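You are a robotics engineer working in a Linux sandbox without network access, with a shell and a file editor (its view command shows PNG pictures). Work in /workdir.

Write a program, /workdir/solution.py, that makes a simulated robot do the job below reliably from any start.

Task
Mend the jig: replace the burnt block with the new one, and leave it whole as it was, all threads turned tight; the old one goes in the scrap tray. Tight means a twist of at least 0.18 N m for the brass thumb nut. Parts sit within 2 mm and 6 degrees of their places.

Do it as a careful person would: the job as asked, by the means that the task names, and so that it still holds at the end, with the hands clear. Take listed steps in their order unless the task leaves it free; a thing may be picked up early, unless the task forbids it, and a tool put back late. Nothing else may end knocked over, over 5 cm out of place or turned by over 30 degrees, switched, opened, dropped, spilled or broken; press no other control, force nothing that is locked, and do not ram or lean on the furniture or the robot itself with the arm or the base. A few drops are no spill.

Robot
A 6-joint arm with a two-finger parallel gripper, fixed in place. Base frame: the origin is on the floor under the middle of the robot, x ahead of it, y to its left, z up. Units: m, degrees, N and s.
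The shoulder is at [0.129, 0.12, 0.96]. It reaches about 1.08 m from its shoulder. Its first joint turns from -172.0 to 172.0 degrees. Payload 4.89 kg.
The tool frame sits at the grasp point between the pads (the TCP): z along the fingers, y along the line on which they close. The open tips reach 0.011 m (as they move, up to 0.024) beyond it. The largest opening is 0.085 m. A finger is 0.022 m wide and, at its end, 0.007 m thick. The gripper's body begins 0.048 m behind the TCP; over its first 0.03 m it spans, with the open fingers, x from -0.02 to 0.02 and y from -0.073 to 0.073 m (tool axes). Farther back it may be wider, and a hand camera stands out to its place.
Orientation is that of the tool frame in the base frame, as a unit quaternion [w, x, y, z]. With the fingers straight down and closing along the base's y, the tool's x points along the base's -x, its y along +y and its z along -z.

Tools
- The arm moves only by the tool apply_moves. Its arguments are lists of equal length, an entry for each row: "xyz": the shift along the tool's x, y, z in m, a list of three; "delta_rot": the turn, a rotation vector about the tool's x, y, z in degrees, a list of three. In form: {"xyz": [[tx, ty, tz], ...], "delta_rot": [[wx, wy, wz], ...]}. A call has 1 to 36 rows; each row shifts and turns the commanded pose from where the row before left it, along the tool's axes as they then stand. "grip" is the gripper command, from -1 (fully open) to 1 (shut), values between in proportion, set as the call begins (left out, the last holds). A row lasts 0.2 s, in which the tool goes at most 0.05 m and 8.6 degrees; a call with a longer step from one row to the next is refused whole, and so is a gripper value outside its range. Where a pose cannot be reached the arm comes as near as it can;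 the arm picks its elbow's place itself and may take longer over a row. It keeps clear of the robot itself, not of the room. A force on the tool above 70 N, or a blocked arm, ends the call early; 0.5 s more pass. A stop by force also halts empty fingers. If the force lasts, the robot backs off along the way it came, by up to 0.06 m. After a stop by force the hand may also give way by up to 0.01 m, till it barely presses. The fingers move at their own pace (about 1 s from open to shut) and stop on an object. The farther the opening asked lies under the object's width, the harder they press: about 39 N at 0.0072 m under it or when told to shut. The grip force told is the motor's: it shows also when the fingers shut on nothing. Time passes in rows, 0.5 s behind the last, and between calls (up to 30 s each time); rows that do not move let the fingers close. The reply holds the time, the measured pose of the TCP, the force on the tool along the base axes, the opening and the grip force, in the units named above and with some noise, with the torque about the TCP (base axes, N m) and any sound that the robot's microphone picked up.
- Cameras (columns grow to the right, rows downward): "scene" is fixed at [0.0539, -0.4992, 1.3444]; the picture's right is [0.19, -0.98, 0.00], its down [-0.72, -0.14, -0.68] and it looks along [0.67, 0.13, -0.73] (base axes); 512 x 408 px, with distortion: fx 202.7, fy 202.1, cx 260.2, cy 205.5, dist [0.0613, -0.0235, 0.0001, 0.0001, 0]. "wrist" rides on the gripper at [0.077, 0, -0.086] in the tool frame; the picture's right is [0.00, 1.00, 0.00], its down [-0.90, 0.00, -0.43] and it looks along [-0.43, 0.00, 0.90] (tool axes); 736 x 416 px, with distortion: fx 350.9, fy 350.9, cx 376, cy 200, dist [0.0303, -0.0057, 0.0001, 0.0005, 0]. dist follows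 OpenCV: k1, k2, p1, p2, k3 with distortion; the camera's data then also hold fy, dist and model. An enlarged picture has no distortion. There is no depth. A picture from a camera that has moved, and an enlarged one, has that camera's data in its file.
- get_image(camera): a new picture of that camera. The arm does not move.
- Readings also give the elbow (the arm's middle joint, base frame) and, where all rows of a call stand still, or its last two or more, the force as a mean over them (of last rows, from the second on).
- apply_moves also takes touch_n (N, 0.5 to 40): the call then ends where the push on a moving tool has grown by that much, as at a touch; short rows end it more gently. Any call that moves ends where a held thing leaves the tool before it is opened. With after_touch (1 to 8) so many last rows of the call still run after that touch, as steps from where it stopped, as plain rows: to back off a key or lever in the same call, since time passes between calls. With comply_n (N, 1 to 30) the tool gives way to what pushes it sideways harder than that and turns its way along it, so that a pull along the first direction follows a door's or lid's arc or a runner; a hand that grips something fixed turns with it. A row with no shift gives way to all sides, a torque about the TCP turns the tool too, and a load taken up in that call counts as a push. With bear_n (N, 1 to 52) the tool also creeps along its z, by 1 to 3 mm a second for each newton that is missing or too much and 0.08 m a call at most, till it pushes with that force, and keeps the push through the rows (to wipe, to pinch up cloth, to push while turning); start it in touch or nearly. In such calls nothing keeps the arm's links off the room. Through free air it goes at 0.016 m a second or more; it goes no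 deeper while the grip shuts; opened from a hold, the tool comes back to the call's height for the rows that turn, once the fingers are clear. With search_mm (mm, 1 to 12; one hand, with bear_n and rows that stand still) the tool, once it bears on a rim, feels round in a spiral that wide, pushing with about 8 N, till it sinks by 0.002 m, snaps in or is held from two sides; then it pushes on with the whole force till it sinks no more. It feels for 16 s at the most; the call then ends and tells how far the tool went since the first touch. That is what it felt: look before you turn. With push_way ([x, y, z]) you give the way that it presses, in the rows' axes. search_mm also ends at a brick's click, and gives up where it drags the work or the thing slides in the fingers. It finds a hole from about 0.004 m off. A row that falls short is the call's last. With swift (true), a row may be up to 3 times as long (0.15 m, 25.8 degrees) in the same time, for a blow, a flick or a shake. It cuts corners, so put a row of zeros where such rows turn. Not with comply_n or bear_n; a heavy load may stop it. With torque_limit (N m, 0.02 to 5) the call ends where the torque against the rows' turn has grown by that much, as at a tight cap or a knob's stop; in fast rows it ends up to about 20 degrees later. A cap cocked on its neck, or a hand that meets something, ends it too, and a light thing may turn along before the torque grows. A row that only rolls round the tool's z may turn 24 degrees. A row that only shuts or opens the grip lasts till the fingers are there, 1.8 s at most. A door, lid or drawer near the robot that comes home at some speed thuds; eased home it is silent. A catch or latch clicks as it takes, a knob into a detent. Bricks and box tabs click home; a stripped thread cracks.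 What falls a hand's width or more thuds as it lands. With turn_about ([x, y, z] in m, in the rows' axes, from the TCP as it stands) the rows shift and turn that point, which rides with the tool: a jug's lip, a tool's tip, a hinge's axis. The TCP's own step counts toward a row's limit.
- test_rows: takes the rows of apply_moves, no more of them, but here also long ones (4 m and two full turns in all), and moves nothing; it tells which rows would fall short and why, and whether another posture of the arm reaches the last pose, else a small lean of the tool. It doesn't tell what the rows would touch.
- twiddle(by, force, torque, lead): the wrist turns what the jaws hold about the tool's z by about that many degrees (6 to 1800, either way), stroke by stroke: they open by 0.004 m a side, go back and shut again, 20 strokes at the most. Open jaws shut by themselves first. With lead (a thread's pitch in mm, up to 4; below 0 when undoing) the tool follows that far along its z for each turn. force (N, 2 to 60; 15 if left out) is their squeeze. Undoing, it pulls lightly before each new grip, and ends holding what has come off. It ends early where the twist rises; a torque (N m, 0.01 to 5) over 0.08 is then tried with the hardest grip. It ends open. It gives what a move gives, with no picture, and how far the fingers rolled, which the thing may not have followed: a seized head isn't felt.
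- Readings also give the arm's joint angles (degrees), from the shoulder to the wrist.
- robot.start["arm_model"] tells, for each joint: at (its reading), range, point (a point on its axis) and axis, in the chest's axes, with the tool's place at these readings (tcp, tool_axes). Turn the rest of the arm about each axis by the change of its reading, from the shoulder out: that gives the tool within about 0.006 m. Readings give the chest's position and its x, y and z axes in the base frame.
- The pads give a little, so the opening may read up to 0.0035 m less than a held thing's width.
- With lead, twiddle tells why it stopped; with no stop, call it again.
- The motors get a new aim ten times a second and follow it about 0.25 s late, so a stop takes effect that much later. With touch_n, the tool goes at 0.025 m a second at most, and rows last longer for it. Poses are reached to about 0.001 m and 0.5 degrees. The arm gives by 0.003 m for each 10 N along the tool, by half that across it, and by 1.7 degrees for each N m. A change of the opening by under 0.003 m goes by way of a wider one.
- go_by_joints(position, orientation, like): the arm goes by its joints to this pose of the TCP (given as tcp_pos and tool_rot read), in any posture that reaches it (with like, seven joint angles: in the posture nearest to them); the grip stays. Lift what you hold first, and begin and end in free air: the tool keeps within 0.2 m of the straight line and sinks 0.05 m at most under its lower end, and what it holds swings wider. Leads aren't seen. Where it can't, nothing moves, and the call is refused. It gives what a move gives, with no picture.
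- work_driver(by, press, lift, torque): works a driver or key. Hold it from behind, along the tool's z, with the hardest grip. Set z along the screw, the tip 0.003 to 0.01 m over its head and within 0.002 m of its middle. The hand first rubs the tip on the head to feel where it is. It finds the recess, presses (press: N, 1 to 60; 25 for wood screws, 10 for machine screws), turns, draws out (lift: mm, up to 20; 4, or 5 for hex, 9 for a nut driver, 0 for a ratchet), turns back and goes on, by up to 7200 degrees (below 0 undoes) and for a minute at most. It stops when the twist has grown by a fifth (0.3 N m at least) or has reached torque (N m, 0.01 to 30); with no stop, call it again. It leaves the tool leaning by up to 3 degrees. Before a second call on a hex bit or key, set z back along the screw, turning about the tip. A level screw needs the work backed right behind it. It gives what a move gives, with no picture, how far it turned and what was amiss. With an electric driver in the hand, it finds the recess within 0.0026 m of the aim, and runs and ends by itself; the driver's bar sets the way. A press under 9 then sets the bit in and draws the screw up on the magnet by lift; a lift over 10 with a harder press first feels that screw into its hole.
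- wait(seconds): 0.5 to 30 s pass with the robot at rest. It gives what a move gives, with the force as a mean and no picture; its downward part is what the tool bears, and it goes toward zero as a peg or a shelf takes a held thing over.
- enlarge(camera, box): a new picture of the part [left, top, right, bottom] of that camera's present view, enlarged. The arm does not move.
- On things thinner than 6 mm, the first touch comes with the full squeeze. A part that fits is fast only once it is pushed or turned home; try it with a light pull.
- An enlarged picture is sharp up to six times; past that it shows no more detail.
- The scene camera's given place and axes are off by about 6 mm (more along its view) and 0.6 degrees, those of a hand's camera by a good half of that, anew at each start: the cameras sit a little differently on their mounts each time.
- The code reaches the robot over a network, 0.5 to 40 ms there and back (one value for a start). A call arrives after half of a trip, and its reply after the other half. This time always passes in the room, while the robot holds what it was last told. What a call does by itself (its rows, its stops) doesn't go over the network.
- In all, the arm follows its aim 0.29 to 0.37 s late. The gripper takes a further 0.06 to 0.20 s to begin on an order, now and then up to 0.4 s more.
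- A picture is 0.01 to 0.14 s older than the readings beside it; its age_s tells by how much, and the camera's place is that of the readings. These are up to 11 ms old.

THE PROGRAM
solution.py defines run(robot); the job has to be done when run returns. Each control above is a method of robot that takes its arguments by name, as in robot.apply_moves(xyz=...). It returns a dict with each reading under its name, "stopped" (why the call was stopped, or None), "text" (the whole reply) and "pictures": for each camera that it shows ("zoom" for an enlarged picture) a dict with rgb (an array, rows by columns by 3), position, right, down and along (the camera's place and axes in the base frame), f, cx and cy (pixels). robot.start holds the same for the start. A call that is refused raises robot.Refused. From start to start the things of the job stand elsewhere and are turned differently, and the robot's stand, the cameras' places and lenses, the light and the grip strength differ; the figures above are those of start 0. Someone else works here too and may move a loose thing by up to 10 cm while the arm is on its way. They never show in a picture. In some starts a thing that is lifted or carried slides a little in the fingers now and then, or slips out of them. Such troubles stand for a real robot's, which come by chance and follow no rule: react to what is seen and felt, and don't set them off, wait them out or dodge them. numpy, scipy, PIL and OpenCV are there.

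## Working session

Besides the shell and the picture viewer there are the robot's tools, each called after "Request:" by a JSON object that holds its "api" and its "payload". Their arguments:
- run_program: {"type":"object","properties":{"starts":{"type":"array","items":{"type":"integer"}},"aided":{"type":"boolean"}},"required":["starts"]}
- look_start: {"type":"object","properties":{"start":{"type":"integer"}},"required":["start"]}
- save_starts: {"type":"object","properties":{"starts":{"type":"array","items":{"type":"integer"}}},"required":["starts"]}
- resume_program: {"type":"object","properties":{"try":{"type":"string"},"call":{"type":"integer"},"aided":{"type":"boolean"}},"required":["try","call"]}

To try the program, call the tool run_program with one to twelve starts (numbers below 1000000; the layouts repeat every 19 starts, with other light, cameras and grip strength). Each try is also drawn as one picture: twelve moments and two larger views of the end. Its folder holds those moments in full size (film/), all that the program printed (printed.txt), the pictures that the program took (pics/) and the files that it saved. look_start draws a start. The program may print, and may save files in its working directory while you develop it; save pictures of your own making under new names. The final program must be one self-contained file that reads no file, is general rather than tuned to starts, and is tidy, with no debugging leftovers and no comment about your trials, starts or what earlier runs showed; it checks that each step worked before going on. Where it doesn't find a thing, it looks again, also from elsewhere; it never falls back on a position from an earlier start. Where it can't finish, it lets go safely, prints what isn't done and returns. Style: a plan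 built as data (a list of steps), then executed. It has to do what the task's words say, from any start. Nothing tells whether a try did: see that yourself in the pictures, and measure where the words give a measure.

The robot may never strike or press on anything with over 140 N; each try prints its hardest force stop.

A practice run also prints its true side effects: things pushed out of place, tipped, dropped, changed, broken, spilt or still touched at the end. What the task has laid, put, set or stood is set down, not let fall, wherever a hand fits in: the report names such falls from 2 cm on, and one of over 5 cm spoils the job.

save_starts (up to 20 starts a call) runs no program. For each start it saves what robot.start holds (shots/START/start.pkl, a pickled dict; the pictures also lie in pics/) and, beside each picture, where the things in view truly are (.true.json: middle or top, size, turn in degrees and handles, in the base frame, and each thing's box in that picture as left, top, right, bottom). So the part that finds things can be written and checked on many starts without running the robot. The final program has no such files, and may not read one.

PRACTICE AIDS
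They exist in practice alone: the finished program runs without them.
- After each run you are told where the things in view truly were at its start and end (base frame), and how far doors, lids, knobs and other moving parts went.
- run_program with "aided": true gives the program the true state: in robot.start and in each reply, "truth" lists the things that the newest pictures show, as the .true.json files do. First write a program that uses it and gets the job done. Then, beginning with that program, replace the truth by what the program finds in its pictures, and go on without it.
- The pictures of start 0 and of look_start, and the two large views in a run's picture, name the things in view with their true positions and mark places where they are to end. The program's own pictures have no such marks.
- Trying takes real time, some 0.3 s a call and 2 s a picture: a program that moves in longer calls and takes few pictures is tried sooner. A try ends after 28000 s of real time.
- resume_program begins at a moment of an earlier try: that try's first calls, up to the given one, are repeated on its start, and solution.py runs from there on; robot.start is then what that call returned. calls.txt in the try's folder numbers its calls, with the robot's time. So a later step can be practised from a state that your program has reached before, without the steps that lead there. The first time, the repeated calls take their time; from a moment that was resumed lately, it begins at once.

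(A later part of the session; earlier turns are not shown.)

```bash
cd /workdir; cat runs/*/printed.txt | grep -a -i "stop\|heard" | sed 's/.*\(STOP\|stopped\)/\1/' | cut -c1-220 | sed 's/[0-9.]\+/N/g' | sort | uniq -c | sort -rn | head -20; cat runs/007_start13/printed.txt | cut -c1-170 | tail -42
```

```text
     31 stopped in row N: the force on the tool changed by as much as was asked; the commanded pose now lies on the row's line, as far along as the tool got
      7 stopped in row N: the force on the tool changed by as much as was asked; the commanded pose now lies on the row's line, as far along as the tool got"} []
      2 stopped in row N: the torque grew by the amount asked; the commanded pose is now the measured one'} []
      2 stopped in row N: the held thing left the tool; the commanded pose is now the measured one
      1 stopped: it has come off its thread and is still held
      1 stopped': None, 't': N, 'tcp_pos': [N, N, N], 'tool_rot': [N, N, -N, N], 'contact_force': [N, N, N], 'mean force': [N, N, N], 'wrist_torque': [N, N, -N], 'width': 
      1 stopped': None, 't': N, 'tcp_pos': [N, N, N], 'tool_rot': [-N, N, -N, N], 'contact_force': [N, N, N], 'mean force': [-N, -N, -N], 'wrist_torque': [-N, -N, N], 'wi
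      1 stopped': None, 't': N, 'tcp_pos': [N, N, N], 'tool_rot': [-N, N, -N, N], 'contact_force': [-N, -N, N], 'mean force': [N, -N, N], 'wrist_torque': [N, N, N], 'width
      1 stopped': 'it has come off its thread and is still held', 't': N, 'tcp_pos': [N, N, N], 'tool_rot': [-N, N, -N, N], 'contact_force': [-N, N, -N], 'wrist_torque': [-N, N, N
      1 stopped', 'text', 't', 'tcp_pos', 'tool_rot', 'contact_force', 'wrist_torque', 'width', 'grasp_force', 'joint angles', 'elbow', "joints allow a turn about the tool's z of", 'chest position', 'chest axes', 'truth', 'pictu
      1 stopped') and v}), [l for l in o['text']Nsplit('\n') if 'ound' in l or 'heard' in l])
      1 stopped in row N: the torque grew by the amount asked; the commanded pose is now the measured one
      1 push       t N p [N, N, N] err [-N  N   N] h -N tilt N F [-N, N, N] T [-N, N, N] w N g N {} ['heard: snap']
      1 lift       t N p [N, N, N] err [ N  N  -N] h -N tilt N F [-N, -N, N] T [-N, N, N] w N g N {} ['heard: pop']
back       t 477.1 p [0.7514, 0.0998, 0.8327] err [ 0.   0.3 -0.4] h -60.3 tilt 0.26 F [-0.3, -0.4, 0.2] T [0.02, 0.01, -0.03] w 0.0386 g 0 {} []
grip       t 478.9 p [0.7515, 0.0998, 0.8327] err [ 0.1  0.3 -0.4] h -60.1 tilt 0.26 F [0.07, 0.07, 0.05] T [-0.01, -0.01, 0.05] w 0.0279 g 39 {} []
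rolled     t 483.2 p [0.7511, 0.1005, 0.8321] err [-0.3  1.  -0.1] h 59.6 tilt 0.16 F [-0.73, 0.33, 2.47] T [-0.18, -0.25, 0.0] w 0.0279 g 39 {} []
pull       t 484.4 p [0.7511, 0.1005, 0.8321] err [-0.3  1.  -2.6] h 59.7 tilt 0.26 F [2.68, 2.46, -0.1] T [-0.19, -0.22, 0.0] w 0.0279 g 39 {} []
[{'name': 'brass thumb nut', 'centre': [0.619, 0.199, 0.757], 'size': [0.028, 0.028, 0.015], 'yaw': 80.0, 'tilt': 0, 'foot_top_z': [0.75, 0.765]}, {'name': 'brass thumb n
back       t 488.5 p [0.7513, 0.1, 0.8308] err [-0.1  0.5 -1.4] h -60.0 tilt 0.23 F [0.0, 0.5, -0.3] T [-0.03, -0.03, 0.0] w 0.0385 g 0 {} []
grip       t 490.4 p [0.7511, 0.0999, 0.8309] err [-0.3  0.4 -1.3] h -60.5 tilt 0.36 F [-0.14, -0.04, 0.14] T [0.01, 0.02, 0.02] w 0.0280 g 39 {} []
rolled     t 494.6 p [0.7511, 0.1005, 0.8301] err [-0.3  1.  -1.3] h 59.6 tilt 0.26 F [1.42, 2.07, 2.23] T [-0.18, -0.16, 0.02] w 0.0280 g 39 {} []
back       t 498.1 p [0.7509, 0.1001, 0.8294] err [-0.5  0.6 -2. ] h -60.1 tilt 0.26 F [0.5, -0.4, -0.7] T [0.01, -0.02, 0.0] w 0.0384 g 0 {} []
grip       t 500.1 p [0.7511, 0.1002, 0.8299] err [-0.3  0.7 -1.5] h -60.1 tilt 0.26 F [0.21, 0.54, 1.73] T [-0.02, 0.03, 0.01] w 0.0275 g 39 {} []
rolled     t 504.3 p [0.7511, 0.1002, 0.829] err [-0.3  0.7 -1.6] h 59.3 tilt 0.16 F [-0.76, 0.46, 5.09] T [-0.02, 0.03, 0.07] w 0.0275 g 39 {} []
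back       t 508.0 p [0.7511, 0.0999, 0.8277] err [-0.3  0.4 -2.9] h -60.3 tilt 0.36 F [-1.0, -0.4, 0.1] T [-0.03, -0.02, 0.04] w 0.0383 g 0 {} []
grip       t 509.9 p [0.7511, 0.1, 0.8279] err [-0.3  0.5 -2.7] h -60.3 tilt 0.36 F [0.11, 0.02, 0.01] T [-0.04, -0.03, 0.03] w 0.0275 g 39 {} []
rolled     t 514.1 p [0.7511, 0.1001, 0.8268] err [-0.3  0.6 -2.9] h 59.7 tilt 0.00 F [-0.6, 0.41, 2.61] T [-0.11, -0.19, 0.04] w 0.0275 g 39 {} []
back       t 517.5 p [0.7509, 0.0999, 0.826] err [-0.5  0.4 -3.7] h -60.0 tilt 0.26 F [0.4, 0.2, -0.8] T [-0.01, 0.0, 0.03] w 0.0386 g 0 {} []
grip       t 519.4 p [0.7511, 0.1, 0.8262] err [-0.3  0.5 -3.5] h -60.5 tilt 0.16 F [0.44, 0.17, 0.27] T [0.02, 0.01, -0.01] w 0.0277 g 39 {} []
STOP stopped in row 10: the torque grew by the amount asked; the commanded pose is now the measured one
rolled     t 522.3 p [0.7508, 0.1002, 0.8261] err [0. 0. 0.] h 158.8 tilt 0.11 F [0.9, -0.1, 0.9] T [0.05, 0.0, -0.07] w 0.0277 g 39 {'stopped': 'stopped in row 10: the t
[{'name': 'brass thumb nut', 'centre': [0.619, 0.199, 0.757], 'size': [0.028, 0.028, 0.015], 'yaw': 80.0, 'tilt': 0, 'foot_top_z': [0.75, 0.765]}, {'name': 'brass thumb n
wait       t 522.3 p [0.7508, 0.1002, 0.8261] err [0. 0. 0.] h 158.8 tilt 0.11 F [0.9, -0.1, 0.9] T [0.05, 0.0, -0.07] w 0.0277 g 39 {'stopped': 'stopped in row 10: the t
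t: 523.8
tcp_pos: [0.7508, 0.1002, 0.8261]
tool_rot: [0.0, 0.182, 0.983, 0.001]
contact_force: [0.1, -0.2, -0.3]
mean force: [0.08, -0.15, 0.26]
wrist_torque: [0.02, 0.04, -0.02]
width: 0.0277
grasp_force: 38.7
joint angles: [-2.8, 38.4, 0.0, 86.6, 125.0, 89.9, 18.2]
elbow: [0.3241, -0.0063, 1.2947]
chest position: [-0.0001, 0.0001, 0.9599]
chest axes: [[1.0, 0.0, 0.0], [0.0, 1.0, 0.0], [0.0, 0.0, 1.0]]
more       t 525.1 p [0.7508, 0.1002, 0.8261] err [0. 0. 0.] h 157.0 tilt 0.11 F [-0.03, -0.05, 0.25] T [0.01, -0.02, 0.04] w 0.0277 g 39 {} []
more       t 526.3 p [0.7508, 0.1002, 0.8261] err [0. 0. 0.] h 155.0 tilt 0.11 F [-0.13, -0.21, 0.03] T [-0.01, -0.02, 0.04] w 0.0277 g 39 {} []
more       t 527.5 p [0.7509, 0.1002, 0.8261] err [0.1 0.  0. ] h 153.2 tilt 0.00 F [-0.19, -0.18, -0.08] T [0.01, -0.05, 0.06] w 0.0277 g 39 {} []
more       t 528.8 p [0.7509, 0.1002, 0.8261] err [0.1 0.  0. ] h 151.0 tilt 0.00 F [-0.28, -0.06, 0.13] T [-0.01, -0.03, 0.06] w 0.0277 g 39 {} []
solution.py:75: RuntimeWarning: invalid value encountered in arccos
  print('%-10s t %.1f p %s err %s h %.1f tilt %.2f F %s T %s w %.4f g %.0f %s' % (tag, o['t'], o['tcp_pos'], np.round((a.p - a.cp) * 1000, 1), heading(a.R), np.degrees(np
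more       t 530.0 p [0.7509, 0.1002, 0.8261] err [0.1 0.  0. ] h 149.1 tilt nan F [-0.01, 0.19, 0.07] T [-0.04, -0.05, 0.11] w 0.0277 g 39 {} []
more       t 531.2 p [0.7509, 0.1002, 0.826] err [ 0.1  0.  -0.1] h 147.1 tilt 0.00 F [-0.04, 0.3, 0.1] T [0.0, -0.01, 0.11] w 0.0277 g 40 {} []
open       t 532.9 p [0.7509, 0.1002, 0.8261] err [0.1 0.  0. ] h 146.8 tilt 0.00 F [0.0, -0.01, 0.0] T [0.01, -0.01, 0.03] w 0.0384 g 0 {} []
[{'name': 'brass thumb nut', 'centre': [0.619, 0.199, 0.757], 'size': [0.028, 0.028, 0.015], 'yaw': 80.0, 'tilt': 0, 'foot_top_z': [0.75, 0.765]}, {'name': 'brass thumb n
```

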